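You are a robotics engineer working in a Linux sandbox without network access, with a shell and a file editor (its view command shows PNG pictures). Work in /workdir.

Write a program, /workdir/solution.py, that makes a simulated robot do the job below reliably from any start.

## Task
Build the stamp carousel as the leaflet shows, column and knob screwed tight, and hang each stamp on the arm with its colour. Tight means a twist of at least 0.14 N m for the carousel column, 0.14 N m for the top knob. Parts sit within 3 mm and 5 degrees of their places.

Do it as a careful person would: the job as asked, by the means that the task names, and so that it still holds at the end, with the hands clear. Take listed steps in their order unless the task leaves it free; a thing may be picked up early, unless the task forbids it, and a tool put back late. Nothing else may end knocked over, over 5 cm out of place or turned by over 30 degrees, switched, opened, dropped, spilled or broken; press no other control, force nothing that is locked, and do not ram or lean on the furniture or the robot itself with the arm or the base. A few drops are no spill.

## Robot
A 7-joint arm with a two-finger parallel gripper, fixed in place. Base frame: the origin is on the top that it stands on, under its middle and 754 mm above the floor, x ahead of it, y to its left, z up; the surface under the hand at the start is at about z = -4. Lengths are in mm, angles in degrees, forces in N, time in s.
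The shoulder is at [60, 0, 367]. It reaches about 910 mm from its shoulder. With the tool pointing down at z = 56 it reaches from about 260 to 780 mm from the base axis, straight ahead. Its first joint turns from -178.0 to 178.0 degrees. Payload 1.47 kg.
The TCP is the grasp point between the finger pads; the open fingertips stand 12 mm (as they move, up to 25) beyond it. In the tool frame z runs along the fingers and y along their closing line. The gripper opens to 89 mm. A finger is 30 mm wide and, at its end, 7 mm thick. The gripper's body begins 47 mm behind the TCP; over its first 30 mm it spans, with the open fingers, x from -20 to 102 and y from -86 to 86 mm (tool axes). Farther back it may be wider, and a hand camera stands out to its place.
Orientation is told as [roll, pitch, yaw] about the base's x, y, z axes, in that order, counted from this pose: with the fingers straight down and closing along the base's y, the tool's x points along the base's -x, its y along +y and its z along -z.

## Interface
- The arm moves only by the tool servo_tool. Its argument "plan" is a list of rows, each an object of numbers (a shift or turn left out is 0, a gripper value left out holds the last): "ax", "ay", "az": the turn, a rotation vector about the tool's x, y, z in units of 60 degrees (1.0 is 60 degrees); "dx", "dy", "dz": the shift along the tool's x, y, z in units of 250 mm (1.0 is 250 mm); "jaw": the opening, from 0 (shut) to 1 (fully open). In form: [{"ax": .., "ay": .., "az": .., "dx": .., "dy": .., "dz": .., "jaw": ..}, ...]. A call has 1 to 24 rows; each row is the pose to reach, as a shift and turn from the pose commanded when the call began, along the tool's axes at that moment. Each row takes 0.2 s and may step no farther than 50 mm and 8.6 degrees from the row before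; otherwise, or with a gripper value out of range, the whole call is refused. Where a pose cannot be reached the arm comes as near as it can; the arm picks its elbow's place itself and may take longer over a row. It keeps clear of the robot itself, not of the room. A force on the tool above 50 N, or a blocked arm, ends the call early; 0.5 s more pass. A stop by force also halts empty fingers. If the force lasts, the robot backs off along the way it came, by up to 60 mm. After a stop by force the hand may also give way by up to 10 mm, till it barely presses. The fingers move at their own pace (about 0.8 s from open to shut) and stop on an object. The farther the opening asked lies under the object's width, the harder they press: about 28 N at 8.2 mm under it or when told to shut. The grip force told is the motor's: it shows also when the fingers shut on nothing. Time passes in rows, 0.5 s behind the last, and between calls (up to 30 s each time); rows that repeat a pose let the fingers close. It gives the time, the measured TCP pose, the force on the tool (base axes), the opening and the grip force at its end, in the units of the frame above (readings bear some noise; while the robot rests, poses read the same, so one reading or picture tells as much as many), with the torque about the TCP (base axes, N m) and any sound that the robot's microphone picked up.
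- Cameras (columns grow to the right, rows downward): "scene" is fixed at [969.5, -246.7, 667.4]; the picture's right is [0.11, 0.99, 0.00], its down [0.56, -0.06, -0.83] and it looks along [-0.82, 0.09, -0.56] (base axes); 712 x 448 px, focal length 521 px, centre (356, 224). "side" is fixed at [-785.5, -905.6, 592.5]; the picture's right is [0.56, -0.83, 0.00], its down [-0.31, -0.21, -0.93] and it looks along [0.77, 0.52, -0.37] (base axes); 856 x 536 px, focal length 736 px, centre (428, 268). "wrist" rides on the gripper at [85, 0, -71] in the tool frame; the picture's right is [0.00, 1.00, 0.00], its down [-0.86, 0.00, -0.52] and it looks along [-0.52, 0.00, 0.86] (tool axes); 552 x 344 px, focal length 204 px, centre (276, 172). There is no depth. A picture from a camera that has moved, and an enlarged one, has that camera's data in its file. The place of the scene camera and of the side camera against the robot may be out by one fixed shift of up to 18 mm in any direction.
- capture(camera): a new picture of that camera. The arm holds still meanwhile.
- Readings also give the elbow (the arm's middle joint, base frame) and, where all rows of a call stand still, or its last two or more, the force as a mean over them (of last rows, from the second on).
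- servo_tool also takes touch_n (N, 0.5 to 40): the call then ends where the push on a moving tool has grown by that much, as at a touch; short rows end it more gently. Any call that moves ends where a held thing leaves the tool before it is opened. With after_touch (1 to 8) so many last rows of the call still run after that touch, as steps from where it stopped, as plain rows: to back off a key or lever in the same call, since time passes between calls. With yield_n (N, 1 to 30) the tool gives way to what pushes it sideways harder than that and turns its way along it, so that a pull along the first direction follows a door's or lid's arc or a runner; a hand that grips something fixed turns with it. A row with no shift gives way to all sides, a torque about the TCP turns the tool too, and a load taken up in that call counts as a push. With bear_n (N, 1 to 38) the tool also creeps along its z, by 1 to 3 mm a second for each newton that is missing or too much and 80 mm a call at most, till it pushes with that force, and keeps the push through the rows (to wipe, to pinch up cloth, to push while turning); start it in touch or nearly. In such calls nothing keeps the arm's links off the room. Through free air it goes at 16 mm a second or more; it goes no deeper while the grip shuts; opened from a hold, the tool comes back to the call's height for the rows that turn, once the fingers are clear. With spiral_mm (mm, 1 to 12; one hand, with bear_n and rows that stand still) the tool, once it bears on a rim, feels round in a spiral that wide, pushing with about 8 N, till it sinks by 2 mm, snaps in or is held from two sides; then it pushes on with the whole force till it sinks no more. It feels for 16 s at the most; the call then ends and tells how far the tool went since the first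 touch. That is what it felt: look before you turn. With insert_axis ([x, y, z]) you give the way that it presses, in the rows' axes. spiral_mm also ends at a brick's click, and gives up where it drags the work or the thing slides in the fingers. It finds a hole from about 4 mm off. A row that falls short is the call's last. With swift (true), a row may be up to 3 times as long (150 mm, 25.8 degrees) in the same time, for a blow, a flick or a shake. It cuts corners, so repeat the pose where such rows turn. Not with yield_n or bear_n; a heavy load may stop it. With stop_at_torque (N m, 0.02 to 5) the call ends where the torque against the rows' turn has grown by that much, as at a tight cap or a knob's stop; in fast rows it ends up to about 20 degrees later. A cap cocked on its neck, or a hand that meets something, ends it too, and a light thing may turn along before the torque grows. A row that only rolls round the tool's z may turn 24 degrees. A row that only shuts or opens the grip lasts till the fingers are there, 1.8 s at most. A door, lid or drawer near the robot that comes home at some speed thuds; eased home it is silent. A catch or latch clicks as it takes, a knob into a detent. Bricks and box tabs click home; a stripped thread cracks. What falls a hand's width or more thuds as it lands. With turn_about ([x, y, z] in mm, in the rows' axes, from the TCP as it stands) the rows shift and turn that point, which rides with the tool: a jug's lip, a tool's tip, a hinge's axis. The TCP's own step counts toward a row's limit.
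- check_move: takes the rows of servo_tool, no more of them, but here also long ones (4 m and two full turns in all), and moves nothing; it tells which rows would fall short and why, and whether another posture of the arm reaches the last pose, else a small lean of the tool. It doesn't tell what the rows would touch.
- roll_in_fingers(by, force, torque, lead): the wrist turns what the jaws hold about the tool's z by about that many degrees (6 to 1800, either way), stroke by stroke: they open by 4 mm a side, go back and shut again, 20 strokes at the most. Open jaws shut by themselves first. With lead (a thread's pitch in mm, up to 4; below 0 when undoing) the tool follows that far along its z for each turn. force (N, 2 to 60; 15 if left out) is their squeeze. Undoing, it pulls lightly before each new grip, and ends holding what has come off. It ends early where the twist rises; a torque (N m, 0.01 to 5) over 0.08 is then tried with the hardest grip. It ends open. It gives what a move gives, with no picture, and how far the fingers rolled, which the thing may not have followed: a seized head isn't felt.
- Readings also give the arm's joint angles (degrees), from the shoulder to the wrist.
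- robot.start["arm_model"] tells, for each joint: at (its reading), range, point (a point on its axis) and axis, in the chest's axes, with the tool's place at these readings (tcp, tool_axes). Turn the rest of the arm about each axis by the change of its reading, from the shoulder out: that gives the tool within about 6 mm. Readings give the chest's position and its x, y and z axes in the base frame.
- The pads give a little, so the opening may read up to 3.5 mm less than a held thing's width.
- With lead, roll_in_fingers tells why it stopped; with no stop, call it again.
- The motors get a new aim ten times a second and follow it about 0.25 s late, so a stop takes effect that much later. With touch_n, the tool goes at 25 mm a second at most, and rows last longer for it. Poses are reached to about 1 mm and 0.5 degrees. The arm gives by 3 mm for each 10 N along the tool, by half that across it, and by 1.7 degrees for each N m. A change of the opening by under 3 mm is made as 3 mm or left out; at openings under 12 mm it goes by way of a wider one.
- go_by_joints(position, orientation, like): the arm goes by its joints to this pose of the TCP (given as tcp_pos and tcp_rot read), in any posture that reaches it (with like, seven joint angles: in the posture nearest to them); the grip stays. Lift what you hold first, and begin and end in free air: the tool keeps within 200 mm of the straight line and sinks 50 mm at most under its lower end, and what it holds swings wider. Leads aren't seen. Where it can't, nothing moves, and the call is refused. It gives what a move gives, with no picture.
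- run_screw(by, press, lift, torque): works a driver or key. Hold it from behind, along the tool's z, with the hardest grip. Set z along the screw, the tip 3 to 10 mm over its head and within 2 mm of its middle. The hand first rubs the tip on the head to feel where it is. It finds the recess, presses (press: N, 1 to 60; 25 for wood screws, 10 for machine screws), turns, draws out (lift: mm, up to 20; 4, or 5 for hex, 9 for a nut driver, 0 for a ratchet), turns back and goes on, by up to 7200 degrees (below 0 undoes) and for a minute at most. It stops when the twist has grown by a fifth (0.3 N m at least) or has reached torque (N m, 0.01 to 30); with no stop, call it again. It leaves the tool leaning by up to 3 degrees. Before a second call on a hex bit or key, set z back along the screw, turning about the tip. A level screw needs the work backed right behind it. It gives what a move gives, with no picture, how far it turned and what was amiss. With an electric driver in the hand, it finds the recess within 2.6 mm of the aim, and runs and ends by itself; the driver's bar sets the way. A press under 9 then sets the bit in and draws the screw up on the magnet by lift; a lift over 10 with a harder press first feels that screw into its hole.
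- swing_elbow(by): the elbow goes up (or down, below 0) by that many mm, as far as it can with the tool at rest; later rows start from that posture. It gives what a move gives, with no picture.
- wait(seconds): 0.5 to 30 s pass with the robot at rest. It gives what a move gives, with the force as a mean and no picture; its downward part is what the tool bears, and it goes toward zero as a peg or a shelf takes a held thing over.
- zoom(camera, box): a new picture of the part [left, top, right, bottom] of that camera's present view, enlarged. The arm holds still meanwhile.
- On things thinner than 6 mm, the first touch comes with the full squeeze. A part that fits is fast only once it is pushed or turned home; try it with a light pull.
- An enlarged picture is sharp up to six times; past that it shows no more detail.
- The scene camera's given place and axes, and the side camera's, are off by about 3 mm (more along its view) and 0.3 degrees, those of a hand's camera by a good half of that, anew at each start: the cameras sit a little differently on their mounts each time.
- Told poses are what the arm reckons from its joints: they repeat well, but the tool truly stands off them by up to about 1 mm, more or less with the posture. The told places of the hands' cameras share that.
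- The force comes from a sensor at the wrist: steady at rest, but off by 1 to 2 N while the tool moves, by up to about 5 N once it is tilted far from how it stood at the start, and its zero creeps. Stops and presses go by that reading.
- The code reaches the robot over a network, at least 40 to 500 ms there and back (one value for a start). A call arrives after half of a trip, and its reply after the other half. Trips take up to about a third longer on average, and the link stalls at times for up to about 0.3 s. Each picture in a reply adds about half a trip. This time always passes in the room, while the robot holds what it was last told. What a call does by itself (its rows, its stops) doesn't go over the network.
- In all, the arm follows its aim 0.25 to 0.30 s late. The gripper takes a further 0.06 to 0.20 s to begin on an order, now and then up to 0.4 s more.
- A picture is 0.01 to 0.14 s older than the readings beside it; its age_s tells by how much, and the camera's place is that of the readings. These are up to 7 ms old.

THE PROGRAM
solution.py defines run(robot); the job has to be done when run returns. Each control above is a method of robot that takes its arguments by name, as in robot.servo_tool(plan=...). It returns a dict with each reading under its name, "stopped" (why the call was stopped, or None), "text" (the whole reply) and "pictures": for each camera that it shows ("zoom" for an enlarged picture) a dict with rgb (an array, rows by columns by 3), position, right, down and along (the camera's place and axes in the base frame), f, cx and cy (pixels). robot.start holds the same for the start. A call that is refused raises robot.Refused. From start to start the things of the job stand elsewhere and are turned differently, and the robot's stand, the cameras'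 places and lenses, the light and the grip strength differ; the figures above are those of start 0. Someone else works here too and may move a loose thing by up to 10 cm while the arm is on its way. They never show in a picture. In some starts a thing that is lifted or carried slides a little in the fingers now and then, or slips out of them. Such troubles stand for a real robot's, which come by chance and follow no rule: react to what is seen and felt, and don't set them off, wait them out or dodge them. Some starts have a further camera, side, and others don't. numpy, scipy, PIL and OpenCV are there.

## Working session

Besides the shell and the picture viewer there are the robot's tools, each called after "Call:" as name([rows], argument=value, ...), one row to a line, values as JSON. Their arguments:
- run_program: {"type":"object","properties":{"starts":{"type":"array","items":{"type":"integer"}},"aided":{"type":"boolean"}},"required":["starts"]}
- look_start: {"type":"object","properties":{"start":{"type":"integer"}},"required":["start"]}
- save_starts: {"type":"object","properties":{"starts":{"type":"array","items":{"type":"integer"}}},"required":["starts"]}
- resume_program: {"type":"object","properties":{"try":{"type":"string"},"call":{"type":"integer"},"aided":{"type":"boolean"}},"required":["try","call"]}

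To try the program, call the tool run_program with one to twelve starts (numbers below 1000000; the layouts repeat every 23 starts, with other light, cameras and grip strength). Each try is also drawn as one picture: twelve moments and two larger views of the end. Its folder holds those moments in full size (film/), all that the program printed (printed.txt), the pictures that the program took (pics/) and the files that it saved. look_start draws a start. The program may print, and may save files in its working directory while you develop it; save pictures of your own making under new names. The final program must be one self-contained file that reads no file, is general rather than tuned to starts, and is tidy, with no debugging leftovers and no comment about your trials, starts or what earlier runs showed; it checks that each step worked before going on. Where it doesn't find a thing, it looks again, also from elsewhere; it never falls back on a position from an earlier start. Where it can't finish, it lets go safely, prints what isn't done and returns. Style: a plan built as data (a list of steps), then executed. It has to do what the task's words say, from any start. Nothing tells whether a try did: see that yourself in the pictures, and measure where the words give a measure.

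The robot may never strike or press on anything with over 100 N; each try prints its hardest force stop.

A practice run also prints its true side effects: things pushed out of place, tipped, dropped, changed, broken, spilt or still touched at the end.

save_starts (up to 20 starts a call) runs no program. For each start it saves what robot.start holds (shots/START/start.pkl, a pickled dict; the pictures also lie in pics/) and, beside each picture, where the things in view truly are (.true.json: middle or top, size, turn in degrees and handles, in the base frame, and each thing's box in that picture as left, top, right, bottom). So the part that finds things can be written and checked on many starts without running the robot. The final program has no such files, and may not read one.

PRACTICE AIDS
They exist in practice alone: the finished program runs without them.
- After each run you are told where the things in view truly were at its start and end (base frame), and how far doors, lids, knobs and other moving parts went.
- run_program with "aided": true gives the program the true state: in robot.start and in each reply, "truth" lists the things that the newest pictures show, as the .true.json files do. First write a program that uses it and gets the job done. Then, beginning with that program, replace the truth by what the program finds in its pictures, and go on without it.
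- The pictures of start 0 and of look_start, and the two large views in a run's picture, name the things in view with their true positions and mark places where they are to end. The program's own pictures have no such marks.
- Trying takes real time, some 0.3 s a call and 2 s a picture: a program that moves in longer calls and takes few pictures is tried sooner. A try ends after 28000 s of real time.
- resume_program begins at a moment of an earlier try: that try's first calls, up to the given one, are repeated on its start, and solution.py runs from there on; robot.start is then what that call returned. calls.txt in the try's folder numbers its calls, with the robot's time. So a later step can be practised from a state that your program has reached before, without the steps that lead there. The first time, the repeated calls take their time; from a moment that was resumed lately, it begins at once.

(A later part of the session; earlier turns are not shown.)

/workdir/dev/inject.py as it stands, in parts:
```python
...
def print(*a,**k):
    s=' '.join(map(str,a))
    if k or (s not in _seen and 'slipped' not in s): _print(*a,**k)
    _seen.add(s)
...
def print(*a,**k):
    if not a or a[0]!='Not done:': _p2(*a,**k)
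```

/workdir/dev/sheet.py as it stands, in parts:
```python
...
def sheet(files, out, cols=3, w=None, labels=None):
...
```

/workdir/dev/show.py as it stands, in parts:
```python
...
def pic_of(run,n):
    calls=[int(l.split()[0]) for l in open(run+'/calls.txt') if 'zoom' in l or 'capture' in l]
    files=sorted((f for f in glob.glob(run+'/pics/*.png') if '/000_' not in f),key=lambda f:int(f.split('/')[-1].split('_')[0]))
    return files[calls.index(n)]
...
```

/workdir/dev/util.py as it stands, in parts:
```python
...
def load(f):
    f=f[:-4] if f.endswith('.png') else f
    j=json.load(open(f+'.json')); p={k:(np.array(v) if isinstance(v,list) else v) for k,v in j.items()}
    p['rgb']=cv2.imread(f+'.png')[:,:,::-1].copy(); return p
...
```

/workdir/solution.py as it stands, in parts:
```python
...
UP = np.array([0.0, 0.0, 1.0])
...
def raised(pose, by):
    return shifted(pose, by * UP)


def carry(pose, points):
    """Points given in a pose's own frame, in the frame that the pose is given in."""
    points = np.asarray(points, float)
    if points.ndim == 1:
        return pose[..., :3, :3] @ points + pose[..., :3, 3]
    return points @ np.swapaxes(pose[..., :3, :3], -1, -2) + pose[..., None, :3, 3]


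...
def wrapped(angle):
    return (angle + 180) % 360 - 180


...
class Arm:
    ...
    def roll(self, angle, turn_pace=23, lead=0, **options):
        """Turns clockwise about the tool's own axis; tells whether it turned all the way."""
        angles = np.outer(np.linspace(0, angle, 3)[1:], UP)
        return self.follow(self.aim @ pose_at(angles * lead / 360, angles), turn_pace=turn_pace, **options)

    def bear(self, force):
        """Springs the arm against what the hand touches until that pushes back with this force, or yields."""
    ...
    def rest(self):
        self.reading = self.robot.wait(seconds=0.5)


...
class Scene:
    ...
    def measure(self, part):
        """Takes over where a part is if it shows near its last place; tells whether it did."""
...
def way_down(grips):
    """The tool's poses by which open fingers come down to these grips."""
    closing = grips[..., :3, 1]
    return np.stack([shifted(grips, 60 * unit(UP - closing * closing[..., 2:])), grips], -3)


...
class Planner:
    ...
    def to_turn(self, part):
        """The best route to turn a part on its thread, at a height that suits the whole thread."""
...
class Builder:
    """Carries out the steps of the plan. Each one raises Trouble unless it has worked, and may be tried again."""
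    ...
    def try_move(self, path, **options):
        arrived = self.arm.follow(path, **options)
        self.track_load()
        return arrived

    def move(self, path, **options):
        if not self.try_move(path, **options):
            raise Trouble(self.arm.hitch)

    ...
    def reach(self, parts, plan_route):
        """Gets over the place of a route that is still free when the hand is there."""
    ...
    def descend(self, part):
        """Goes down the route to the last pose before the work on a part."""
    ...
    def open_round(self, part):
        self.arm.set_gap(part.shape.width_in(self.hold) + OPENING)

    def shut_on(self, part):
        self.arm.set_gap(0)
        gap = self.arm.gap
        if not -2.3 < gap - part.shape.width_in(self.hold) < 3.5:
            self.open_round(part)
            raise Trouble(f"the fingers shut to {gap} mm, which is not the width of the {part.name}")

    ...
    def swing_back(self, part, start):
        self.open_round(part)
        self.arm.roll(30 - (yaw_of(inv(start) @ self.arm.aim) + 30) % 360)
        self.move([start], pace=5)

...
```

Call:
run_program(starts=[243,244,245,246,247,248,249,250,251,252,253,254])

```text
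start 243: the program ran to its end; ended at 976 s after 611 calls; force stops 0; side effects: none; picture: runs/048_start243/film.png
truly, at the start (base frame, mm): carousel foot middle [264.0, -231.0, 12.0], turned -99.0 degrees; spacer tube middle [266.0, 118.0, 46.0], turned -99.0 degrees; round stamp middle [221.0, -352.0, 31.0], turned -147.0 degrees; round stamp middle [216.0, -637.0, 31.0], turned 73.0 degrees; round stamp middle [-36.0, -427.0, 31.0], turned 153.0 degrees; round stamp middle [211.0, -476.0, 31.0], turned -23.0 degrees; large wheel middle [267.0, -40.0, 9.0], turned -74.0 degrees; round stamp middle [146.0, -416.0, 31.0], turned -143.0 degrees; round stamp middle [338.0, -572.0, 31.0], turned 128.0 degrees; round stamp middle [109.0, -509.0, 31.0], turned -57.0 degrees; round stamp middle [52.0, -392.0, 31.0], turned 48.0 degrees; small wheel middle [342.0, -393.0, 9.0], turned -100.0 degrees; carousel column middle [207.0, 127.0, 110.0], turned -99.0 degrees; top knob middle [362.0, 178.0, 8.0], turned 26.0 degrees; leaflet middle [506.0, -36.0, 131.0], turned -98.0 degrees; neighbouring cable flap middle [522.0, -511.0, 37.0], turned to 96.3 degrees (shut 0.0, open 105.0)
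truly, at the end (base frame, mm): carousel foot middle [262.0, -233.0, 12.0], turned -103.0 degrees; spacer tube middle [262.0, -233.0, 151.0], turned 131.0 degrees; round stamp middle [251.0, -296.0, 84.0], turned -150.0 degrees; round stamp middle [326.0, -244.0, 84.0], turned -106.0 degrees; round stamp middle [274.0, -169.0, 84.0], turned 84.0 degrees; round stamp middle [199.0, -221.0, 84.0], turned 22.0 degrees; large wheel middle [262.0, -233.0, 104.0], turned -100.0 degrees; round stamp middle [254.0, -273.0, 178.0], turned -156.0 degrees; round stamp middle [301.0, -241.0, 178.0], turned -60.0 degrees; round stamp middle [269.0, -193.0, 178.0], turned -71.0 degrees; round stamp middle [222.0, -225.0, 178.0], turned 96.0 degrees; small wheel middle [262.0, -233.0, 198.0], turned -101.0 degrees; carousel column middle [262.0, -233.0, 118.0], turned -23.0 degrees; top knob middle [262.0, -233.0, 221.0], turned 150.0 degrees
truly, parts that move: neighbouring cable flap turns from 0 (shut) to 105 (open) degrees: 96.3 at the start, 96.3 to 96.3 on the way, 96.3 at the end

start 244: the program ran to its end; ended at 1097 s after 614 calls; force stops 0; side effects: none; picture: runs/048_start244/film.png
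truly, at the start (base frame, mm): carousel foot middle [274.0, -86.0, 13.0], turned -98.0 degrees; spacer tube middle [277.0, 287.0, 47.0], turned -102.0 degrees; round stamp middle [177.0, -438.0, 32.0], turned 77.0 degrees; round stamp middle [57.0, -276.0, 32.0], turned 63.0 degrees; round stamp middle [182.0, -222.0, 32.0], turned 159.0 degrees; round stamp middle [294.0, -361.0, 32.0], turned 134.0 degrees; large wheel middle [260.0, 120.0, 10.0], turned -72.0 degrees; round stamp middle [223.0, -479.0, 32.0], turned 63.0 degrees; round stamp middle [241.0, -435.0, 32.0], turned 158.0 degrees; round stamp middle [190.0, -340.0, 32.0], turned -134.0 degrees; round stamp middle [303.0, -483.0, 32.0], turned 89.0 degrees; small wheel middle [300.0, -256.0, 10.0], turned 90.0 degrees; carousel column middle [219.0, 299.0, 111.0], turned -102.0 degrees; top knob middle [348.0, 314.0, 16.0], turned -53.0 degrees; leaflet middle [528.0, 129.0, 131.0], turned -100.0 degrees; peg board middle [277.0, 287.0, 14.0], turned -102.0 degrees
truly, at the end (base frame, mm): carousel foot middle [275.0, -91.0, 13.0], turned -99.0 degrees; spacer tube middle [275.0, -91.0, 152.0], turned 122.0 degrees; round stamp middle [252.0, -31.0, 85.0], turned 115.0 degrees; round stamp middle [216.0, -114.0, 85.0], turned 39.0 degrees; round stamp middle [299.0, -151.0, 85.0], turned 118.0 degrees; round stamp middle [335.0, -67.0, 85.0], turned 87.0 degrees; large wheel middle [276.0, -91.0, 105.0], turned 111.0 degrees; round stamp middle [261.0, -53.0, 179.0], turned -40.0 degrees; round stamp middle [237.0, -105.0, 179.0], turned 127.0 degrees; round stamp middle [289.0, -129.0, 179.0], turned -108.0 degrees; round stamp middle [313.0, -77.0, 179.0], turned -121.0 degrees; small wheel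 middle [275.0, -91.0, 199.0], turned 110.0 degrees; carousel column middle [275.0, -91.0, 119.0], turned 77.0 degrees; top knob middle [275.0, -91.0, 222.0], turned 65.0 degrees
truly, parts that move: neighbouring cable flap turns from 0 (shut) to 105 (open) degrees: 92 at the start, 92 to 92 on the way, 92 at the end

start 245: the program ran to its end; ended at 945 s after 609 calls; force stops 0; side effects: none; picture: runs/048_start245/film.png
truly, at the start (base frame, mm): carousel foot middle [341.0, 2.0, 12.0], turned 102.0 degrees; spacer tube middle [196.0, 341.0, 46.0], turned -73.0 degrees; round stamp middle [172.0, -360.0, 31.0], turned -85.0 degrees; round stamp middle [94.0, -268.0, 31.0], turned -42.0 degrees; round stamp middle [505.0, -379.0, 31.0], turned -99.0 degrees; round stamp middle [313.0, -251.0, 31.0], turned 23.0 degrees; large wheel middle [196.0, 204.0, 9.0], turned -78.0 degrees; round stamp middle [413.0, -381.0, 31.0], turned -100.0 degrees; round stamp middle [358.0, -214.0, 31.0], turned -64.0 degrees; round stamp middle [424.0, -257.0, 31.0], turned 155.0 degrees; round stamp middle [472.0, -322.0, 31.0], turned 152.0 degrees; small wheel middle [437.0, -157.0, 9.0], turned 15.0 degrees; carousel column middle [139.0, 323.0, 110.0], turned -73.0 degrees; top knob middle [276.0, 438.0, 8.0], turned 166.0 degrees; leaflet middle [470.0, 293.0, 130.0], turned -77.0 degrees; peg board middle [196.0, 341.0, 13.0], turned -73.0 degrees
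truly, at the end (base frame, mm): carousel foot middle [342.0, -3.0, 12.0], turned 96.0 degrees; spacer tube middle [342.0, -3.0, 151.0], turned 179.0 degrees; round stamp middle [293.0, -44.0, 84.0], turned -107.0 degrees; round stamp middle [383.0, -53.0, 83.0], turned -62.0 degrees; round stamp middle [392.0, 38.0, 84.0], turned -60.0 degrees; round stamp middle [302.0, 46.0, 84.0], turned -179.0 degrees; large wheel middle [343.0, -3.0, 104.0], turned -141.0 degrees; round stamp middle [312.0, -30.0, 178.0], turned -132.0 degrees; round stamp middle [369.0, -33.0, 178.0], turned -67.0 degrees; round stamp middle [372.0, 24.0, 178.0], turned -144.0 degrees; round stamp middle [315.0, 27.0, 178.0], turned -176.0 degrees; small wheel middle [342.0, -3.0, 198.0], turned -138.0 degrees; carousel column middle [342.0, -3.0, 118.0], turned 105.0 degrees; top knob middle [342.0, -3.0, 221.0], turned 118.0 degrees
truly, parts that move: neighbouring cable flap turns from 0 (shut) to 105 (open) degrees: 93.2 at the start, 93.2 to 93.2 on the way, 93.2 at the end

start 246: the program ran to its end; ended at 1043 s after 648 calls; force stops 0; side effects: none; picture: runs/048_start246/film.png
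truly, at the start (base frame, mm): carousel foot middle [234.0, -108.0, 6.0], turned -74.0 degrees; spacer tube middle [264.0, 269.0, 40.0], turned -88.0 degrees; round stamp middle [42.0, -236.0, 25.0], turned 29.0 degrees; round stamp middle [390.0, -456.0, 25.0], turned -122.0 degrees; round stamp middle [9.0, -374.0, 25.0], turned -114.0 degrees; round stamp middle [281.0, -506.0, 25.0], turned 157.0 degrees; large wheel middle [252.0, 113.0, 3.0], turned -65.0 degrees; round stamp middle [142.0, -307.0, 25.0], turned 74.0 degrees; round stamp middle [399.0, -80.0, 25.0], turned 5.0 degrees; round stamp middle [287.0, -370.0, 25.0], turned 0.0 degrees; round stamp middle [227.0, -296.0, 25.0], turned -103.0 degrees; small wheel middle [341.0, -270.0, 3.0], turned -3.0 degrees; carousel column middle [204.0, 267.0, 104.0], turned -88.0 degrees; top knob middle [237.0, 324.0, 2.0], turned 83.0 degrees; neighbouring cable flap middle [581.0, -309.0, 31.0], turned to 96.6 degrees (shut 0.0, open 105.0); leaflet middle [501.0, 167.0, 124.0], turned -88.0 degrees
truly, at the end (base frame, mm): carousel foot middle [236.0, -109.0, 6.0], turned -79.0 degrees; spacer tube middle [236.0, -109.0, 145.0], turned 140.0 degrees; round stamp middle [226.0, -46.0, 78.0], turned 150.0 degrees; round stamp middle [172.0, -119.0, 78.0], turned -48.0 degrees; round stamp middle [245.0, -173.0, 78.0], turned -178.0 degrees; round stamp middle [299.0, -100.0, 78.0], turned 84.0 degrees; large wheel middle [236.0, -110.0, 98.0], turned 98.0 degrees; round stamp middle [230.0, -69.0, 172.0], turned 79.0 degrees; round stamp middle [196.0, -114.0, 172.0], turned 138.0 degrees; round stamp middle [241.0, -150.0, 172.0], turned -94.0 degrees; round stamp middle [275.0, -104.0, 172.0],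 turned -48.0 degrees; small wheel middle [236.0, -109.0, 192.0], turned 98.0 degrees; carousel column middle [236.0, -109.0, 112.0], turned 48.0 degrees; top knob middle [236.0, -109.0, 215.0], turned -137.0 degrees
truly, parts that move: neighbouring cable flap turns from 0 (shut) to 105 (open) degrees: 96.6 at the start, 96.6 to 96.6 on the way, 96.6 at the end

start 247: the program ran to its end; ended at 1090 s after 612 calls; force stops 0; side effects: none; picture: runs/048_start247/film.png
truly, at the start (base frame, mm): carousel foot middle [225.0, -223.0, 5.0], turned -39.0 degrees; spacer tube middle [402.0, 120.0, 39.0], turned -131.0 degrees; round stamp middle [-7.0, -426.0, 25.0], turned 41.0 degrees; round stamp middle [26.0, -257.0, 25.0], turned -146.0 degrees; round stamp middle [-121.0, -293.0, 25.0], turned -171.0 degrees; round stamp middle [-69.0, -209.0, 25.0], turned -58.0 degrees; large wheel middle [294.0, -1.0, 2.0], turned -84.0 degrees; round stamp middle [-85.0, -424.0, 25.0], turned -76.0 degrees; round stamp middle [-43.0, -354.0, 25.0], turned -129.0 degrees; round stamp middle [131.0, -337.0, 25.0], turned -18.0 degrees; round stamp middle [-7.0, -561.0, 25.0], turned -33.0 degrees; small wheel middle [93.0, -474.0, 2.0], turned 157.0 degrees; carousel column middle [357.0, 159.0, 103.0], turned -131.0 degrees; top knob middle [477.0, 84.0, 14.0], turned -40.0 degrees; neighbouring cable flap middle [279.0, -572.0, 30.0], turned to 100.0 degrees (shut 0.0, open 105.0); leaflet middle [512.0, -166.0, 124.0], turned -131.0 degrees
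truly, at the end (base frame, mm): carousel foot middle [220.0, -225.0, 5.0], turned -50.0 degrees; spacer tube middle [220.0, -225.0, 144.0], turned -150.0 degrees; round stamp middle [158.0, -206.0, 77.0], turned 113.0 degrees; round stamp middle [200.0, -286.0, 77.0], turned -115.0 degrees; round stamp middle [281.0, -244.0, 77.0], turned 39.0 degrees; round stamp middle [239.0, -163.0, 77.0], turned 89.0 degrees; large wheel middle [219.0, -225.0, 97.0], turned 163.0 degrees; round stamp middle [180.0, -213.0, 171.0], turned -127.0 degrees; round stamp middle [209.0, -263.0, 171.0], turned -118.0 degrees; round stamp middle [258.0, -236.0, 171.0], turned 45.0 degrees; round stamp middle [231.0, -186.0, 171.0], turned 85.0 degrees; small wheel middle [219.0, -225.0, 191.0], turned 164.0 degrees; carousel column middle [220.0, -225.0, 111.0], turned 131.0 degrees; top knob middle [220.0, -225.0, 214.0], turned 170.0 degrees
truly, parts that move: neighbouring cable flap turns from 0 (shut) to 105 (open) degrees: 100 at the start, 100 to 100 on the way, 100 at the end

start 248: the program ran to its end; ended at 1051 s after 686 calls; force stops 0; side effects: none; picture: runs/048_start248/film.png
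truly, at the start (base frame, mm): carousel foot middle [261.0, -84.0, 14.0], turned -86.0 degrees; spacer tube middle [202.0, 292.0, 48.0], turned -86.0 degrees; round stamp middle [78.0, -401.0, 33.0], turned 97.0 degrees; round stamp middle [195.0, -234.0, 33.0], turned -86.0 degrees; round stamp middle [134.0, -297.0, 33.0], turned -23.0 degrees; round stamp middle [417.0, -353.0, 33.0], turned -177.0 degrees; large wheel middle [229.0, 135.0, 11.0], turned -55.0 degrees; round stamp middle [278.0, -263.0, 33.0], turned -90.0 degrees; round stamp middle [219.0, -302.0, 33.0], turned 28.0 degrees; round stamp middle [320.0, -477.0, 33.0], turned -66.0 degrees; round stamp middle [137.0, -459.0, 33.0], turned 107.0 degrees; small wheel middle [403.0, -242.0, 11.0], turned -20.0 degrees; carousel column middle [142.0, 287.0, 112.0], turned -86.0 degrees; top knob middle [218.0, 341.0, 10.0], turned -151.0 degrees; neighbouring cable flap middle [603.0, -273.0, 39.0], turned to 97.7 degrees (shut 0.0, open 105.0)
truly, at the end (base frame, mm): carousel foot middle [257.0, -93.0, 14.0], turned -111.0 degrees; spacer tube middle [257.0, -93.0, 153.0], turned 127.0 degrees; round stamp middle [321.0, -86.0, 86.0], turned -28.0 degrees; round stamp middle [250.0, -29.0, 86.0], turned 56.0 degrees; round stamp middle [193.0, -99.0, 86.0], turned -46.0 degrees; round stamp middle [264.0, -156.0, 86.0], turned -50.0 degrees; large wheel middle [257.0, -93.0, 106.0], turned 6.0 degrees; round stamp middle [297.0, -89.0, 180.0], turned -28.0 degrees; round stamp middle [252.0, -53.0, 180.0], turned 35.0 degrees; round stamp middle [217.0, -98.0, 180.0], turned -141.0 degrees; round stamp middle [262.0, -133.0, 180.0], turned -9.0 degrees; small wheel middle [257.0, -93.0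, 200.0], turned 6.0 degrees; carousel column middle [257.0, -93.0, 120.0], turned 58.0 degrees; top knob middle [257.0, -93.0, 223.0], turned -52.0 degrees
truly, parts that move: neighbouring cable flap turns from 0 (shut) to 105 (open) degrees: 97.7 at the start, 97.7 to 97.7 on the way, 97.7 at the end

start 249: the program ran to its end; ended at 980 s after 605 calls; force stops 0; side effects: none; picture: runs/048_start249/film.png
truly, at the start (base frame, mm): carousel foot middle [301.0, -177.0, 8.0], turned -87.0 degrees; spacer tube middle [279.0, 149.0, 42.0], turned -90.0 degrees; round stamp middle [36.0, -422.0, 27.0], turned -173.0 degrees; round stamp middle [393.0, -294.0, 27.0], turned 80.0 degrees; round stamp middle [118.0, -361.0, 27.0], turned 169.0 degrees; round stamp middle [222.0, -658.0, 27.0], turned -179.0 degrees; large wheel middle [302.0, 16.0, 5.0], turned 178.0 degrees; round stamp middle [245.0, -474.0, 27.0], turned -143.0 degrees; round stamp middle [134.0, -234.0, 27.0], turned 47.0 degrees; round stamp middle [387.0, -527.0, 27.0], turned 61.0 degrees; round stamp middle [287.0, -531.0, 27.0], turned 162.0 degrees; small wheel middle [387.0, -401.0, 6.0], turned 158.0 degrees; carousel column middle [219.0, 149.0, 106.0], turned -90.0 degrees; top knob middle [244.0, 232.0, 4.0], turned 155.0 degrees; leaflet middle [506.0, 52.0, 127.0], turned -91.0 degrees; neighbouring cable flap middle [558.0, -428.0, 33.0], turned to 96.3 degrees (shut 0.0, open 105.0)
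truly, at the end (base frame, mm): carousel foot middle [300.0, -179.0, 8.0], turned -90.0 degrees; spacer tube middle [299.0, -179.0, 147.0], turned 84.0 degrees; round stamp middle [236.0, -181.0, 80.0], turned 164.0 degrees; round stamp middle [302.0, -243.0, 80.0], turned 85.0 degrees; round stamp middle [364.0, -176.0, 80.0], turned 44.0 degrees; round stamp middle [298.0, -114.0, 80.0], turned -77.0 degrees; large wheel middle [300.0, -179.0, 100.0], turned -178.0 degrees; round stamp middle [259.0, -179.0, 174.0], turned -70.0 degrees; round stamp middle [300.0, -219.0, 174.0], turned 52.0 degrees; round stamp middle [340.0, -179.0, 174.0], turned -142.0 degrees; round stamp middle [300.0, -138.0, 174.0], turned 164.0 degrees; small wheel middle [300.0, -179.0, 194.0], turned -180.0 degrees; carousel column middle [300.0, -179.0, 114.0], turned -14.0 degrees; top knob middle [300.0, -179.0, 217.0], turned -8.0 degrees
truly, parts that move: neighbouring cable flap turns from 0 (shut) to 105 (open) degrees: 96.3 at the start, 96.3 to 96.3 on the way, 96.3 at the end

start 250: the program ran to its end; ended at 1156 s after 640 calls; force stops 0; side effects: none; picture: runs/048_start250/film.png
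truly, at the start (base frame, mm): carousel foot middle [311.0, -25.0, 8.0], turned -87.0 degrees; spacer tube middle [276.0, 335.0, 42.0], turned -86.0 degrees; round stamp middle [397.0, -396.0, 27.0], turned -77.0 degrees; round stamp middle [216.0, -251.0, 27.0], turned -146.0 degrees; round stamp middle [8.0, -222.0, 27.0], turned -39.0 degrees; round stamp middle [321.0, -344.0, 27.0], turned -117.0 degrees; large wheel middle [235.0, 170.0, 5.0], turned -66.0 degrees; round stamp middle [288.0, -239.0, 27.0], turned -36.0 degrees; round stamp middle [425.0, -58.0, 27.0], turned 131.0 degrees; round stamp middle [222.0, -152.0, 27.0], turned 27.0 degrees; round stamp middle [83.0, -321.0, 27.0], turned 158.0 degrees; small wheel middle [406.0, -200.0, 5.0], turned 79.0 degrees; carousel column middle [216.0, 331.0, 106.0], turned -86.0 degrees; top knob middle [281.0, 395.0, 4.0], turned -6.0 degrees; leaflet middle [503.0, 251.0, 126.0], turned -88.0 degrees; peg board middle [276.0, 335.0, 9.0], turned -86.0 degrees
truly, at the end (base frame, mm): carousel foot middle [305.0, -27.0, 8.0], turned -102.0 degrees; spacer tube middle [305.0, -27.0, 147.0], turned 85.0 degrees; round stamp middle [247.0, -55.0, 80.0], turned 99.0 degrees; round stamp middle [333.0, -85.0, 80.0], turned -116.0 degrees; round stamp middle [363.0, 1.0, 80.0], turned -160.0 degrees; round stamp middle [277.0, 31.0, 80.0], turned -35.0 degrees; large wheel middle [305.0, -27.0, 100.0], turned -154.0 degrees; round stamp middle [268.0, -43.0, 174.0], turned 21.0 degrees; round stamp middle [321.0, -63.0, 174.0], turned -151.0 degrees; round stamp middle [341.0, -10.0, 174.0], turned 104.0 degrees; round stamp middle [288.0, 10.0, 174.0], turned -138.0 degrees; small wheel middle [305.0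, -27.0, 194.0], turned -156.0 degrees; carousel column middle [305.0, -27.0, 114.0], turned 51.0 degrees; top knob middle [305.0, -27.0, 217.0], turned 135.0 degrees
truly, parts that move: neighbouring cable flap turns from 0 (shut) to 105 (open) degrees: 100 at the start, 100 to 100 on the way, 100 at the end

start 251: the program ran to its end; ended at 1155 s after 629 calls; force stops 0; side effects: none; picture: runs/048_start251/film.png
truly, at the start (base frame, mm): carousel foot middle [209.0, -215.0, 13.0], turned -101.0 degrees; spacer tube middle [248.0, 160.0, 47.0], turned -84.0 degrees; round stamp middle [196.0, -669.0, 32.0], turned -18.0 degrees; round stamp middle [157.0, -489.0, 32.0], turned -1.0 degrees; round stamp middle [2.0, -418.0, 32.0], turned 25.0 degrees; round stamp middle [275.0, -580.0, 32.0], turned 48.0 degrees; large wheel middle [236.0, -17.0, 10.0], turned -78.0 degrees; round stamp middle [113.0, -650.0, 32.0], turned -121.0 degrees; round stamp middle [-8.0, -318.0, 32.0], turned -147.0 degrees; round stamp middle [39.0, -544.0, 32.0], turned -83.0 degrees; round stamp middle [342.0, -176.0, 32.0], turned -170.0 degrees; small wheel middle [242.0, -374.0, 10.0], turned -13.0 degrees; carousel column middle [189.0, 154.0, 111.0], turned -84.0 degrees; top knob middle [249.0, 212.0, 9.0], turned 144.0 degrees; leaflet middle [485.0, 50.0, 132.0], turned -98.0 degrees; neighbouring cable flap middle [488.0, -489.0, 38.0], turned to 96.0 degrees (shut 0.0, open 105.0)
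truly, at the end (base frame, mm): carousel foot middle [207.0, -218.0, 13.0], turned -107.0 degrees; spacer tube middle [207.0, -218.0, 152.0], turned 93.0 degrees; round stamp middle [269.0, -234.0, 85.0], turned 115.0 degrees; round stamp middle [224.0, -156.0, 85.0], turned 88.0 degrees; round stamp middle [145.0, -201.0, 85.0], turned -134.0 degrees; round stamp middle [190.0, -280.0, 85.0], turned 168.0 degrees; large wheel middle [207.0, -218.0, 105.0], turned -15.0 degrees; round stamp middle [246.0, -230.0, 179.0], turned 159.0 degrees; round stamp middle [220.0, -179.0, 179.0], turned 126.0 degrees; round stamp middle [168.0, -206.0, 179.0], turned -137.0 degrees; round stamp middle [195.0, -257.0, 179.0], turned 133.0 degrees; small wheel middle [207.0, -218.0, 199.0], turned -17.0 degrees; carousel column middle [207.0, -218.0, 119.0], turned 36.0 degrees; top knob middle [207.0, -218.0, 222.0], turned 28.0 degrees
truly, parts that move: neighbouring cable flap turns from 0 (shut) to 105 (open) degrees: 96 at the start, 96 to 96 on the way, 96 at the end

start 252: the program ran to its end; ended at 1084 s after 610 calls; force stops 0; side effects: none; picture: runs/048_start252/film.png
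truly, at the start (base frame, mm): carousel foot middle [259.0, -29.0, 7.0], turned -95.0 degrees; spacer tube middle [292.0, 320.0, 41.0], turned -95.0 degrees; round stamp middle [-9.0, -168.0, 26.0], turned -91.0 degrees; round stamp middle [351.0, -148.0, 26.0], turned 87.0 degrees; round stamp middle [260.0, -518.0, 26.0], turned 131.0 degrees; round stamp middle [188.0, -145.0, 26.0], turned -85.0 degrees; large wheel middle [267.0, 162.0, 4.0], turned -70.0 degrees; round stamp middle [126.0, -204.0, 26.0], turned -79.0 degrees; round stamp middle [141.0, -322.0, 26.0], turned 102.0 degrees; round stamp middle [144.0, -457.0, 26.0], turned 39.0 degrees; round stamp middle [328.0, -469.0, 26.0], turned 22.0 degrees; small wheel middle [330.0, -317.0, 4.0], turned -30.0 degrees; carousel column middle [232.0, 325.0, 105.0], turned -95.0 degrees; top knob middle [287.0, 380.0, 3.0], turned -168.0 degrees; leaflet middle [509.0, 212.0, 125.0], turned -92.0 degrees; peg board middle [292.0, 320.0, 8.0], turned -95.0 degrees
truly, at the end (base frame, mm): carousel foot middle [259.0, -29.0, 7.0], turned -98.0 degrees; spacer tube middle [259.0, -29.0, 146.0], turned 133.0 degrees; round stamp middle [222.0, 23.0, 79.0], turned 45.0 degrees; round stamp middle [206.0, -65.0, 79.0], turned 156.0 degrees; round stamp middle [295.0, -82.0, 79.0], turned 33.0 degrees; round stamp middle [312.0, 8.0, 79.0], turned 46.0 degrees; large wheel middle [259.0, -29.0, 99.0], turned 125.0 degrees; round stamp middle [236.0, 5.0, 173.0], turned -48.0 degrees; round stamp middle [225.0, -51.0, 173.0], turned -169.0 degrees; round stamp middle [281.0, -63.0, 173.0], turned -29.0 degrees; round stamp middle [292.0, -7.0, 173.0], turned 84.0 degrees; small wheel middle [259.0, -29.0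, 193.0], turned 123.0 degrees; carousel column middle [259.0, -29.0, 113.0], turned 73.0 degrees; top knob middle [259.0, -29.0, 216.0], turned -35.0 degrees
truly, parts that move: neighbouring cable flap turns from 0 (shut) to 105 (open) degrees: 88.3 at the start, 88.3 to 88.3 on the way, 88.3 at the end

start 253: the program ran to its end; ended at 1087 s after 639 calls; force stops 0; side effects: none; picture: runs/048_start253/film.png
truly, at the start (base frame, mm): carousel foot middle [224.0, -161.0, 10.0], turned -98.0 degrees; spacer tube middle [260.0, 200.0, 44.0], turned -95.0 degrees; round stamp middle [124.0, -357.0, 30.0], turned -137.0 degrees; round stamp middle [133.0, -474.0, 30.0], turned 133.0 degrees; round stamp middle [238.0, -593.0, 30.0], turned 47.0 degrees; round stamp middle [283.0, -504.0, 30.0], turned -113.0 degrees; large wheel middle [262.0, 36.0, 7.0], turned -75.0 degrees; round stamp middle [33.0, -534.0, 30.0], turned -173.0 degrees; round stamp middle [361.0, -194.0, 30.0], turned 158.0 degrees; round stamp middle [170.0, -625.0, 30.0], turned 112.0 degrees; round stamp middle [340.0, -238.0, 30.0], turned -110.0 degrees; small wheel middle [315.0, -386.0, 7.0], turned -90.0 degrees; carousel column middle [200.0, 206.0, 109.0], turned -95.0 degrees; top knob middle [304.0, 281.0, 7.0], turned -103.0 degrees; neighbouring cable flap middle [486.0, -438.0, 36.0], turned to 89.4 degrees (shut 0.0, open 105.0); leaflet middle [501.0, 59.0, 129.0], turned -101.0 degrees
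truly, at the end (base frame, mm): carousel foot middle [225.0, -161.0, 10.0], turned -99.0 degrees; spacer tube middle [225.0, -161.0, 150.0], turned 77.0 degrees; round stamp middle [221.0, -225.0, 82.0], turned -141.0 degrees; round stamp middle [289.0, -165.0, 82.0], turned -172.0 degrees; round stamp middle [228.0, -97.0, 82.0], turned -132.0 degrees; round stamp middle [160.0, -158.0, 82.0], turned -32.0 degrees; large wheel middle [225.0, -162.0, 103.0], turned -93.0 degrees; round stamp middle [223.0, -201.0, 176.0], turned 79.0 degrees; round stamp middle [265.0, -163.0, 176.0], turned -54.0 degrees; round stamp middle [226.0, -121.0, 176.0], turned -131.0 degrees; round stamp middle [184.0, -159.0, 176.0], turned 9.0 degrees; small wheel middle [225.0, -161.0, 197.0], turned -93.0 degrees; carousel column middle [225.0, -161.0, 117.0], turned 44.0 degrees; top knob middle [225.0, -161.0, 220.0], turned 81.0 degrees
truly, parts that move: neighbouring cable flap turns from 0 (shut) to 105 (open) degrees: 89.4 at the start, 89.4 to 89.4 on the way, 89.4 at the end

start 254: the program ran to its end; ended at 1120 s after 598 calls; force stops 0; side effects: none; picture: runs/048_start254/film.png
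truly, at the start (base frame, mm): carousel foot middle [230.0, -197.0, 13.0], turned -116.0 degrees; spacer tube middle [284.0, 189.0, 47.0], turned -103.0 degrees; round stamp middle [172.0, -547.0, 32.0], turned -78.0 degrees; round stamp middle [2.0, -221.0, 32.0], turned 173.0 degrees; round stamp middle [-40.0, -415.0, 32.0], turned -88.0 degrees; round stamp middle [71.0, -319.0, 32.0], turned 71.0 degrees; large wheel middle [274.0, 26.0, 10.0], turned -82.0 degrees; round stamp middle [108.0, -467.0, 32.0], turned -122.0 degrees; round stamp middle [119.0, -603.0, 32.0], turned 42.0 degrees; round stamp middle [167.0, -459.0, 32.0], turned -72.0 degrees; round stamp middle [-54.0, -511.0, 32.0], turned 57.0 degrees; small wheel middle [183.0, -361.0, 10.0], turned -112.0 degrees; carousel column middle [226.0, 203.0, 111.0], turned -103.0 degrees; top knob middle [353.0, 254.0, 9.0], turned -113.0 degrees; neighbouring cable flap middle [485.0, -454.0, 38.0], turned to 97.8 degrees (shut 0.0, open 105.0)
truly, at the end (base frame, mm): carousel foot middle [229.0, -197.0, 13.0], turned -117.0 degrees; spacer tube middle [229.0, -197.0, 152.0], turned 143.0 degrees; round stamp middle [221.0, -260.0, 85.0], turned 54.0 degrees; round stamp middle [293.0, -205.0, 85.0], turned 144.0 degrees; round stamp middle [238.0, -133.0, 85.0], turned 28.0 degrees; round stamp middle [166.0, -188.0, 85.0], turned 30.0 degrees; large wheel middle [230.0, -197.0, 105.0], turned -98.0 degrees; round stamp middle [223.0, -237.0, 179.0], turned -117.0 degrees; round stamp middle [269.0, -204.0, 179.0], turned -149.0 degrees; round stamp middle [236.0, -156.0, 179.0], turned -65.0 degrees; round stamp middle [190.0, -191.0, 179.0], turned 6.0 degrees; small wheel middle [230.0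, -197.0, 199.0], turned -99.0 degrees; carousel column middle [229.0, -197.0, 119.0], turned -3.0 degrees; top knob middle [229.0, -197.0, 222.0], turned 161.0 degrees
truly, parts that move: neighbouring cable flap turns from 0 (shut) to 105 (open) degrees: 97.8 at the start, 97.8 to 97.8 on the way, 97.8 at the end
```

```bash
cd /workdir; cat runs/048_*/printed.txt | head; sed -n 100,104p runs/048_start248/calls.txt | cut -c1-200; for r in runs/048_* runs/047_start232; do echo -n "$(basename $r) $(grep -c -i 'held thing' $r/calls.txt) cap $(grep -c capture $r/calls.txt) gbj $(grep -c go_by $r/calls.txt) chk $(grep -c check_move $r/calls.txt); "; done; echo; for r in runs/047_*; do echo -n "$(basename $r) cap $(grep -c capture $r/calls.txt) chk $(grep -c check_move $r/calls.txt); "; done; echo; for r in runs/048_*; do echo "$(basename $r) $(grep capture $r/calls.txt | awk '$1>110{printf $1" "}')"; done; cat dev/proof.py
```

```text
100 86.5 s servo_tool
101 90.3 s servo_tool
102 91.1 s servo_tool
103 92.2 s wait
104 93.1 s servo_tool
048_start243 0 cap 5 gbj 28 chk 41; 048_start244 0 cap 6 gbj 29 chk 41; 048_start245 0 cap 6 gbj 28 chk 41; 048_start246 0 cap 5 gbj 38 chk 42; 048_start247 0 cap 5 gbj 28 chk 41; 048_start248 0 cap 8 gbj 37 chk 44; 048_start249 0 cap 6 gbj 26 chk 42; 048_start250 0 cap 6 gbj 35 chk 41; 048_start251 0 cap 7 gbj 39 chk 41; 048_start252 0 cap 6 gbj 33 chk 40; 048_start253 0 cap 5 gbj 35 chk 42; 048_start254 0 cap 5 gbj 33 chk 41; 047_start232 0 cap 20 gbj 48 chk 43; 
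047_start221 cap 6 chk 41; 047_start232 cap 20 chk 43; 047_start233 cap 5 chk 42; 047_start234 cap 6 chk 41; 047_start235 cap 4 chk 41; 047_start236 cap 6 chk 41; 047_start237 cap 6 chk 42; 047_start238 cap 6 chk 42; 047_start239 cap 17 chk 43; 047_start240 cap 6 chk 44; 047_start241 cap 11 chk 42; 047_start242 cap 5 chk 39; 
048_start243 
048_start244 
048_start245 
048_start246 
048_start247 
048_start248 315 
048_start249 364 
048_start250 
048_start251 389 
048_start252 
048_start253 
048_start254 

def _yaws(b):
    b.arm.robot.capture(camera='scene'); T={t['name']:t['yaw'] for t in _S['truth'] if 'yaw' in t}
    return np.array([T.get(k,0) for k in ('carousel foot','carousel column','top knob')])
def _proof(b,name):
    part=b.scene.parts['knob' if b.scene.parts['knob'].mounted else 'column']; y0=_yaws(b)
    b.reach([b.scene.foot], lambda: b.planner.to_turn(part)); b.descend(part); b.scene.measure(part)
    start=b.route.poses[3].copy(); start[:2,3]=carry(part.pose,part.shape.height*UP)[:2]
    b.move(way_down(start),pace=5,touch_n=8); b.arm.rest(); f0,t0=b.arm.force,b.arm.twist
    if part.shape is COLUMN: b.try_move([raised(start,-14)],pace=.7,touch_n=3); b.arm.bear(f0+10*UP)
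    b.shut_on(part); out=[]; g=b.arm.pose
    for k in range(11):
        if (b.arm.force-f0)[2]<18 and apart(g,b.arm.pose)[0]<2.5: b.arm.bear(f0+24*UP)
        b.arm.roll(2.5,3); d=wrapped(_yaws(b)-y0); out.append('%.2f:%d/%d/%d'%(b.arm.twist-t0,d[0],*np.diff(d)))
    print(part.name,'twist:foot/col/knob',*out); b.open_round(part); b.move([raised(b.arm.aim,95)],pace=20)
Builder.slide_on=Builder.hang=_proof
```

View /workdir/runs/048_start248/film.png

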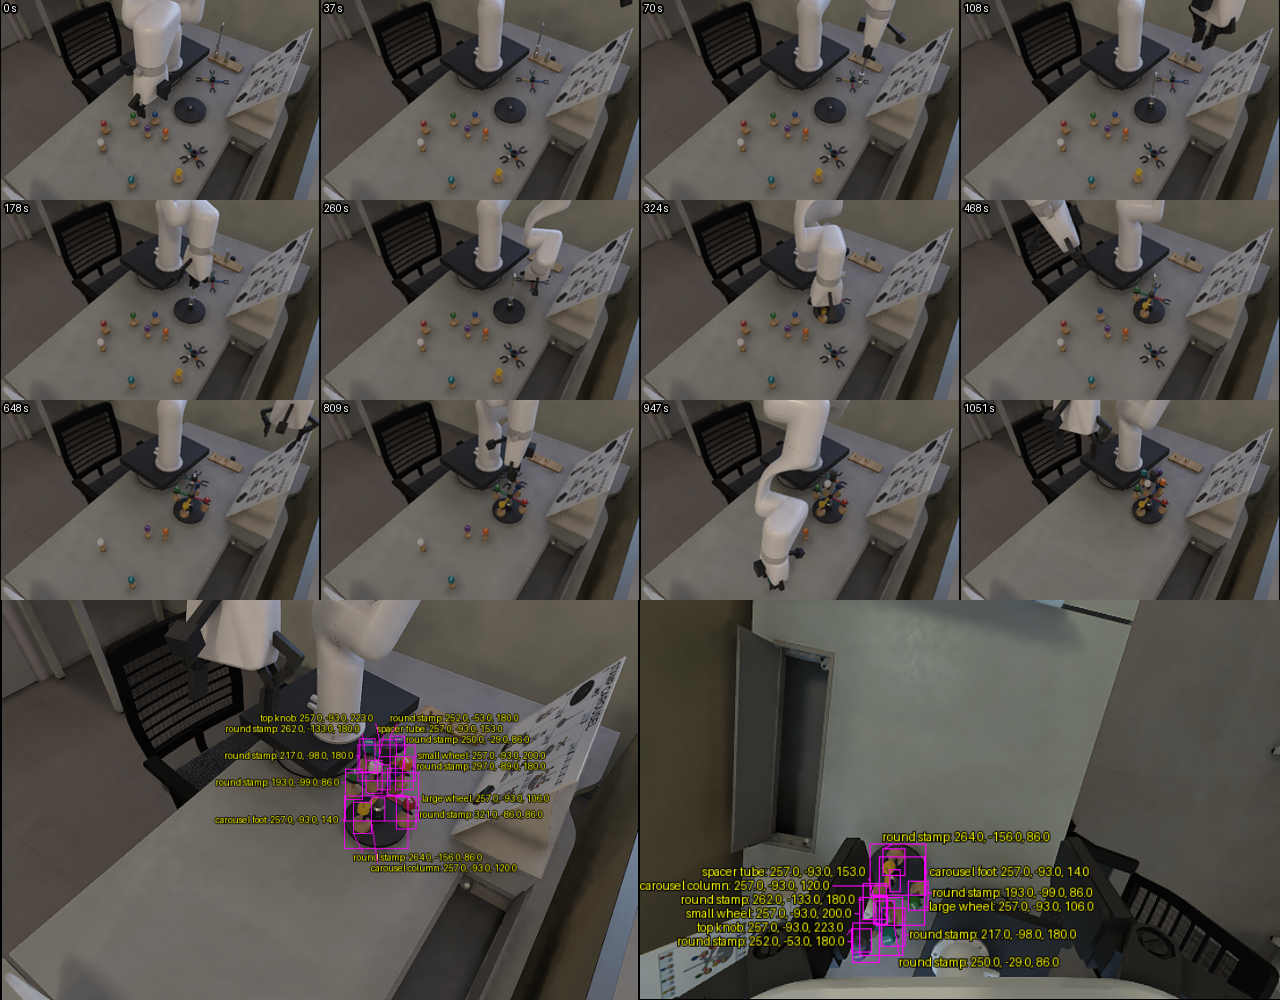

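```bash
cd /workdir; cp solution.py dev/final_048.py; cd dev; cat > p15.py <<'E'
from show import *
ims=[];lab=[]
for s,n in ((248,315),(249,364),(251,389)):
    run=f'/workdir/runs/048_start{s}'; L=[l.split() for l in open(run+'/calls.txt')]
    print(s,' '.join(l[0]+l[3][:2] for l in L if n-9<=int(l[0])<=n+10))
    z=[int(l[0]) for l in L if l[3]=='zoom']
    for k in (max(a for a in z if a<n),n,min(a for a in z if a>n)): ims.append(cv2.resize(cv2.imread(pic_of(run,k)),(414,258))); lab.append(f'{s} {k}')
sheet(ims,'/workdir/dev/a.png',3,None,lab)
E
python p15.py; cd ..; python -c "
import pickle; print(pickle.load(open('runs/047_start236/s3.pkl','rb'))['n'])"; ./mk 047_start236/s3.pkl 4; cat >> solution.py <<'E'
def _spin(b,name):
    part=b.scene.parts['column']
    b.reach([b.scene.foot], lambda: b.planner.to_turn(part)); b.descend(part); b.scene.measure(part)
    start=b.route.poses[3].copy(); start[:2,3]=carry(part.pose,part.shape.height*UP)[:2]
    b.move(way_down(start),pace=5,touch_n=8); b.shut_on(part); b.arm.roll(75,4); b.open_round(part); b.move([raised(b.arm.aim,95)],pace=20)
Builder.slide_on=_spin
E
```

```text
248 306go 307zo 308se 309ch 310se 311zo 312se 313se 314go 315ca 316zo 317zo 318go 319zo 320zo 321zo 322se 323ch 324se 325zo
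249 355se 356ch 357se 358zo 359se 360zo 361se 362se 363go 364ca 365zo 366zo 367go 368zo 369se 370ch 371se 372zo 373se 374zo
251 380se 381ch 382se 383zo 384se 385zo 386se 387se 388go 389ca 390zo 391zo 392go 393zo 394se 395ch 396se 397zo 398se 399zo
167
```

View /workdir/dev/a.png

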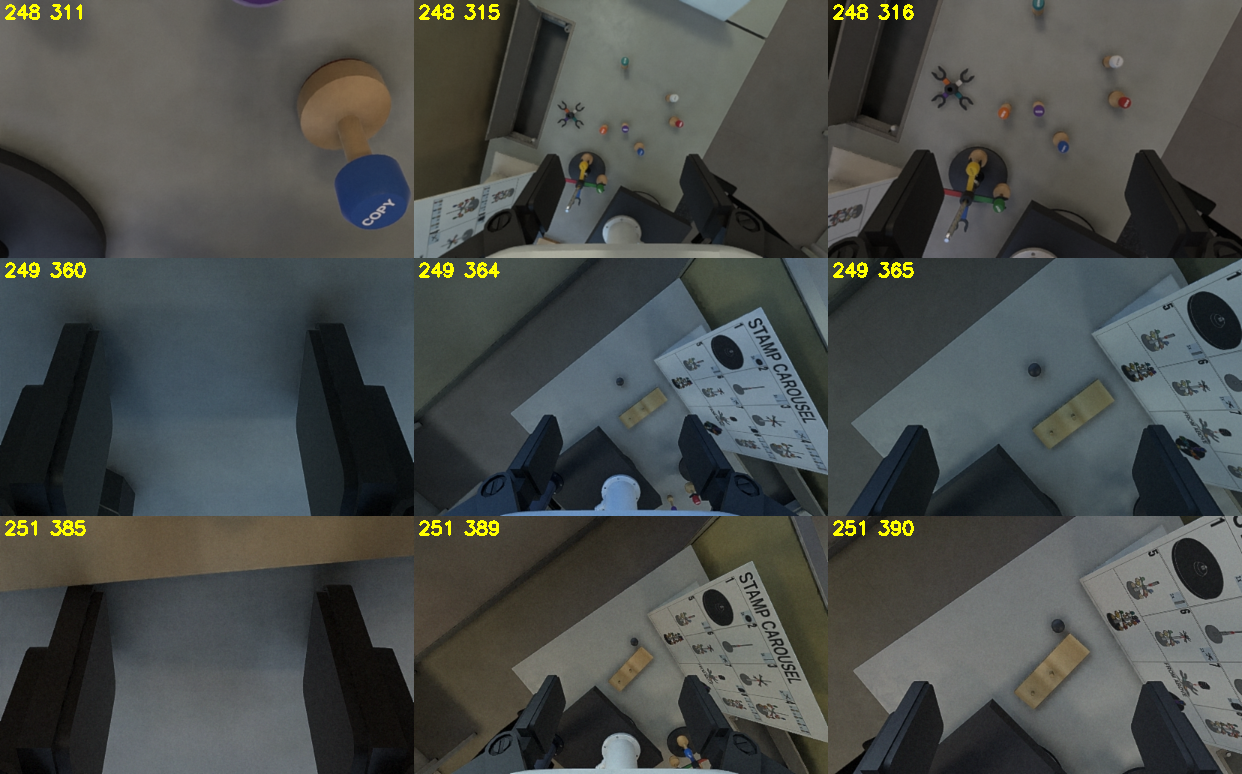

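Call:
resume_program(try="047_start236", call=167)

```text
start 236: the program ran to its end; ended at 247 s after 16 calls; force stops 0; side effects: none; picture: runs/049_start236/film.png
truly, at the start (base frame, mm): carousel foot middle [292.0, -126.0, 5.0], turned -57.0 degrees; spacer tube middle [232.0, 268.0, 39.0], turned -86.0 degrees; round stamp middle [451.0, -172.0, 25.0], turned 117.0 degrees; round stamp middle [236.0, -414.0, 25.0], turned -163.0 degrees; round stamp middle [345.0, -392.0, 25.0], turned -137.0 degrees; round stamp middle [302.0, -295.0, 25.0], turned -164.0 degrees; large wheel middle [251.0, 100.0, 2.0], turned -56.0 degrees; round stamp middle [217.0, -322.0, 25.0], turned -17.0 degrees; round stamp middle [377.0, -553.0, 25.0], turned -102.0 degrees; round stamp middle [375.0, -487.0, 25.0], turned 55.0 degrees; round stamp middle [487.0, -538.0, 25.0], turned -53.0 degrees; small wheel middle [454.0, -329.0, 2.0], turned -35.0 degrees; carousel column middle [172.0, 264.0, 104.0], turned -86.0 degrees; top knob middle [295.0, 360.0, 2.0], turned 116.0 degrees; leaflet middle [477.0, 194.0, 124.0], turned -79.0 degrees; peg board middle [232.0, 268.0, 7.0], turned -86.0 degrees
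truly, at the end (base frame, mm): carousel foot middle [293.0, -128.0, 5.0], turned -60.0 degrees; spacer tube middle [232.0, 268.0, 39.0], turned -86.0 degrees; round stamp middle [451.0, -172.0, 25.0], turned 117.0 degrees; round stamp middle [236.0, -414.0, 25.0], turned -163.0 degrees; round stamp middle [345.0, -392.0, 25.0], turned -137.0 degrees; round stamp middle [302.0, -295.0, 25.0], turned -164.0 degrees; large wheel middle [251.0, 100.0, 2.0], turned -56.0 degrees; round stamp middle [217.0, -322.0, 25.0], turned -17.0 degrees; round stamp middle [377.0, -553.0, 25.0], turned -102.0 degrees; round stamp middle [375.0, -487.0, 25.0], turned 55.0 degrees; round stamp middle [487.0, -538.0, 25.0], turned -53.0 degrees; small wheel middle [454.0, -329.0, 2.0], turned -35.0 degrees; carousel column middle [293.0, -128.0, 112.0], turned 47.0 degrees; top knob middle [295.0, 360.0, 2.0], turned 116.0 degrees; leaflet middle [477.0, 194.0, 124.0], turned -79.0 degrees; neighbouring cable flap middle [646.0, -268.0, 31.0], turned to 92.1 degrees (shut 0.0, open 105.0)
truly, parts that move: neighbouring cable flap turns from 0 (shut) to 105 (open) degrees: 92.1 at the start, 92.1 to 92.1 on the way, 92.1 at the end
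```

```bash
cd /workdir; grep -E "servo|wait" runs/049_start236/log.txt | tail -6 | sed -E 's/  */ /g; s/servo t [0-9.]* //' | cut -c1-170; grep -B14 -m1 TWIST runs/047_start236/log.txt | sed -E 's/  */ /g; s/servo t [0-9.]* //; s/\[(-?[0-9]+, ){6}//' | cut -c1-110
```

```text
 122 #177 [293.9, -127.2, 232.4] F [0.3, -0.3, 0.1] Tz 0.0 gap 23.5 [15, -46, -45, 162, -36, 60, -14] 
 124 #179 [292.3, -128.4, 171.9] F [0.3, 0.1, 0.3] Tz 0.01 gap 23.5 [18, -35, -55, 166, -43, 44, -14] {'touch_n': 8} 
 125 #180 [292.3, -128.4, 171.9] F [0.33, -0.03, 0.25] Tz 0.01 gap 9.9 [18, -35, -55, 166, -43, 44, -14] 
 128 #181 [292.1, -127.9, 171.7] F [0.3, 0.6, 0.3] Tz 0.09 gap 9.9 [4, -29, -39, 168, -29, 38, 51] 
 128 #182 [292.1, -127.9, 171.6] F [0.27, 0.16, 0.03] Tz 0.0 gap 24.1 [4, -29, -39, 168, -29, 38, 52] 
 129 #183 [292.7, -127.9, 267.7] F [0.2, 0.2, -0.2] Tz 0.01 gap 24.1 [3, -45, -31, 160, -24, 63, 52] 
 264 #148 [292.4, -128.2, 171.1] F [0.19, -0.04, -0.05] Tz 0.0 gap 24.1 69] 
 265 #149 [292.1, -128.3, 171.0] F [0.4, -0.1, -0.1] Tz 0.01 gap 24.1 -20] 
 265 #150 [292.5, -127.1, 172.3] F [0.1, 0.1, 0.1] Tz 0.0 gap 24.1 -19] 
 266 #151 wait t 207.5 [292.4, -127.1, 172.2] F [0.16, 0.0, -0.16] Tz 0.01 gap 24.1 -19] 
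 267 #152 [292.1, -127.7, 164.9] F [-0.1, 0.5, 0.4] Tz 0.01 gap 24.1 -20] {'touch_n': 3} STOP stopped in row 1
 268 #153 [292.9, -128.0, 165.1] F [-1.2, 1.7, 8.0] Tz 0.01 gap 24.1 -19] 
 268 #154 [292.7, -127.9, 165.1] F [-1.91, 1.97, 8.53] Tz 0.01 gap 9.9 -19] 
 269 #155 [292.6, -127.8, 165.1] F [-2.8, 0.5, 12.4] Tz 0.1 gap 9.9 -19] 
 269 #156 [292.6, -128.1, 165.1] F [-2.2, 0.1, 14.0] Tz 0.09 gap 9.9 -19] 
 271 #157 [292.8, -128.3, 165.0] F [-2.2, -0.5, 12.6] Tz 0.23 gap 9.9 -9] 
 271 #158 [292.8, -128.3, 165.0] F [-2.3, -0.4, 12.3] Tz 0.25 gap 9.9 -7] 
 272 #159 [292.9, -128.3, 165.0] F [-4.3, 0.4, 18.1] Tz 0.2 gap 9.9 -7] 
 272 #160 [292.8, -128.3, 165.0] F [-2.4, 0.3, 17.1] Tz 0.15 gap 9.9 -7] 
 273 #161 [292.8, -128.5, 165.0] F [-1.6, 0.9, 17.1] Tz 0.23 gap 9.9 -4] 
 273 TWIST [0. 0. 0.22 0.24 0.22]
```

```bash
cd /workdir; ./mk 047_start236/s3.pkl 4; cat > dev/proof2.py <<'E'
def _yaws(b):
    b.arm.robot.capture(camera='scene'); T={t['name']:t['yaw'] for t in _S['truth'] if 'yaw' in t}
    return np.array([T.get(k,0) for k in ('carousel foot','carousel column')])
def _proof(b,name):
    part=b.scene.parts['column']; y0=_yaws(b); print(y0)
    b.reach([b.scene.foot], lambda: b.planner.to_turn(part)); b.descend(part); b.scene.measure(part)
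    start=b.route.poses[3].copy(); start[:2,3]=carry(part.pose,part.shape.height*UP)[:2]
    b.move(way_down(start),pace=5,touch_n=8); b.arm.rest(); f0,t0=b.arm.force,b.arm.twist
    def series(tag,step,n):
        out=[]
        for k in range(n):
            b.arm.roll(step,3); t=[b.arm.twist-t0]
            for _ in range(2): b.arm.rest(); t.append(b.arm.twist-t0)
            d=wrapped(_yaws(b)-y0); out.append('%s:%d/%d'%(','.join('%.0f'%(100*x) for x in t),d[0],d[1]-d[0]))
        print(tag,(b.arm.force-f0).round(),*out)
    b.shut_on(part); series('free',5,7); b.swing_back(part,start)
    b.try_move([raised(start,-14)],pace=.7,touch_n=3); b.arm.bear(f0+10*UP); b.shut_on(part); b.arm.bear(f0+20*UP)
    series('press',0,2); series('cw',4,8); series('ccw',-4,12)
    b.open_round(part); b.move([raised(b.arm.aim,95)],pace=20)
Builder.slide_on=_proof
E
cat dev/proof2.py >> solution.py
```

```text
(no output)
```

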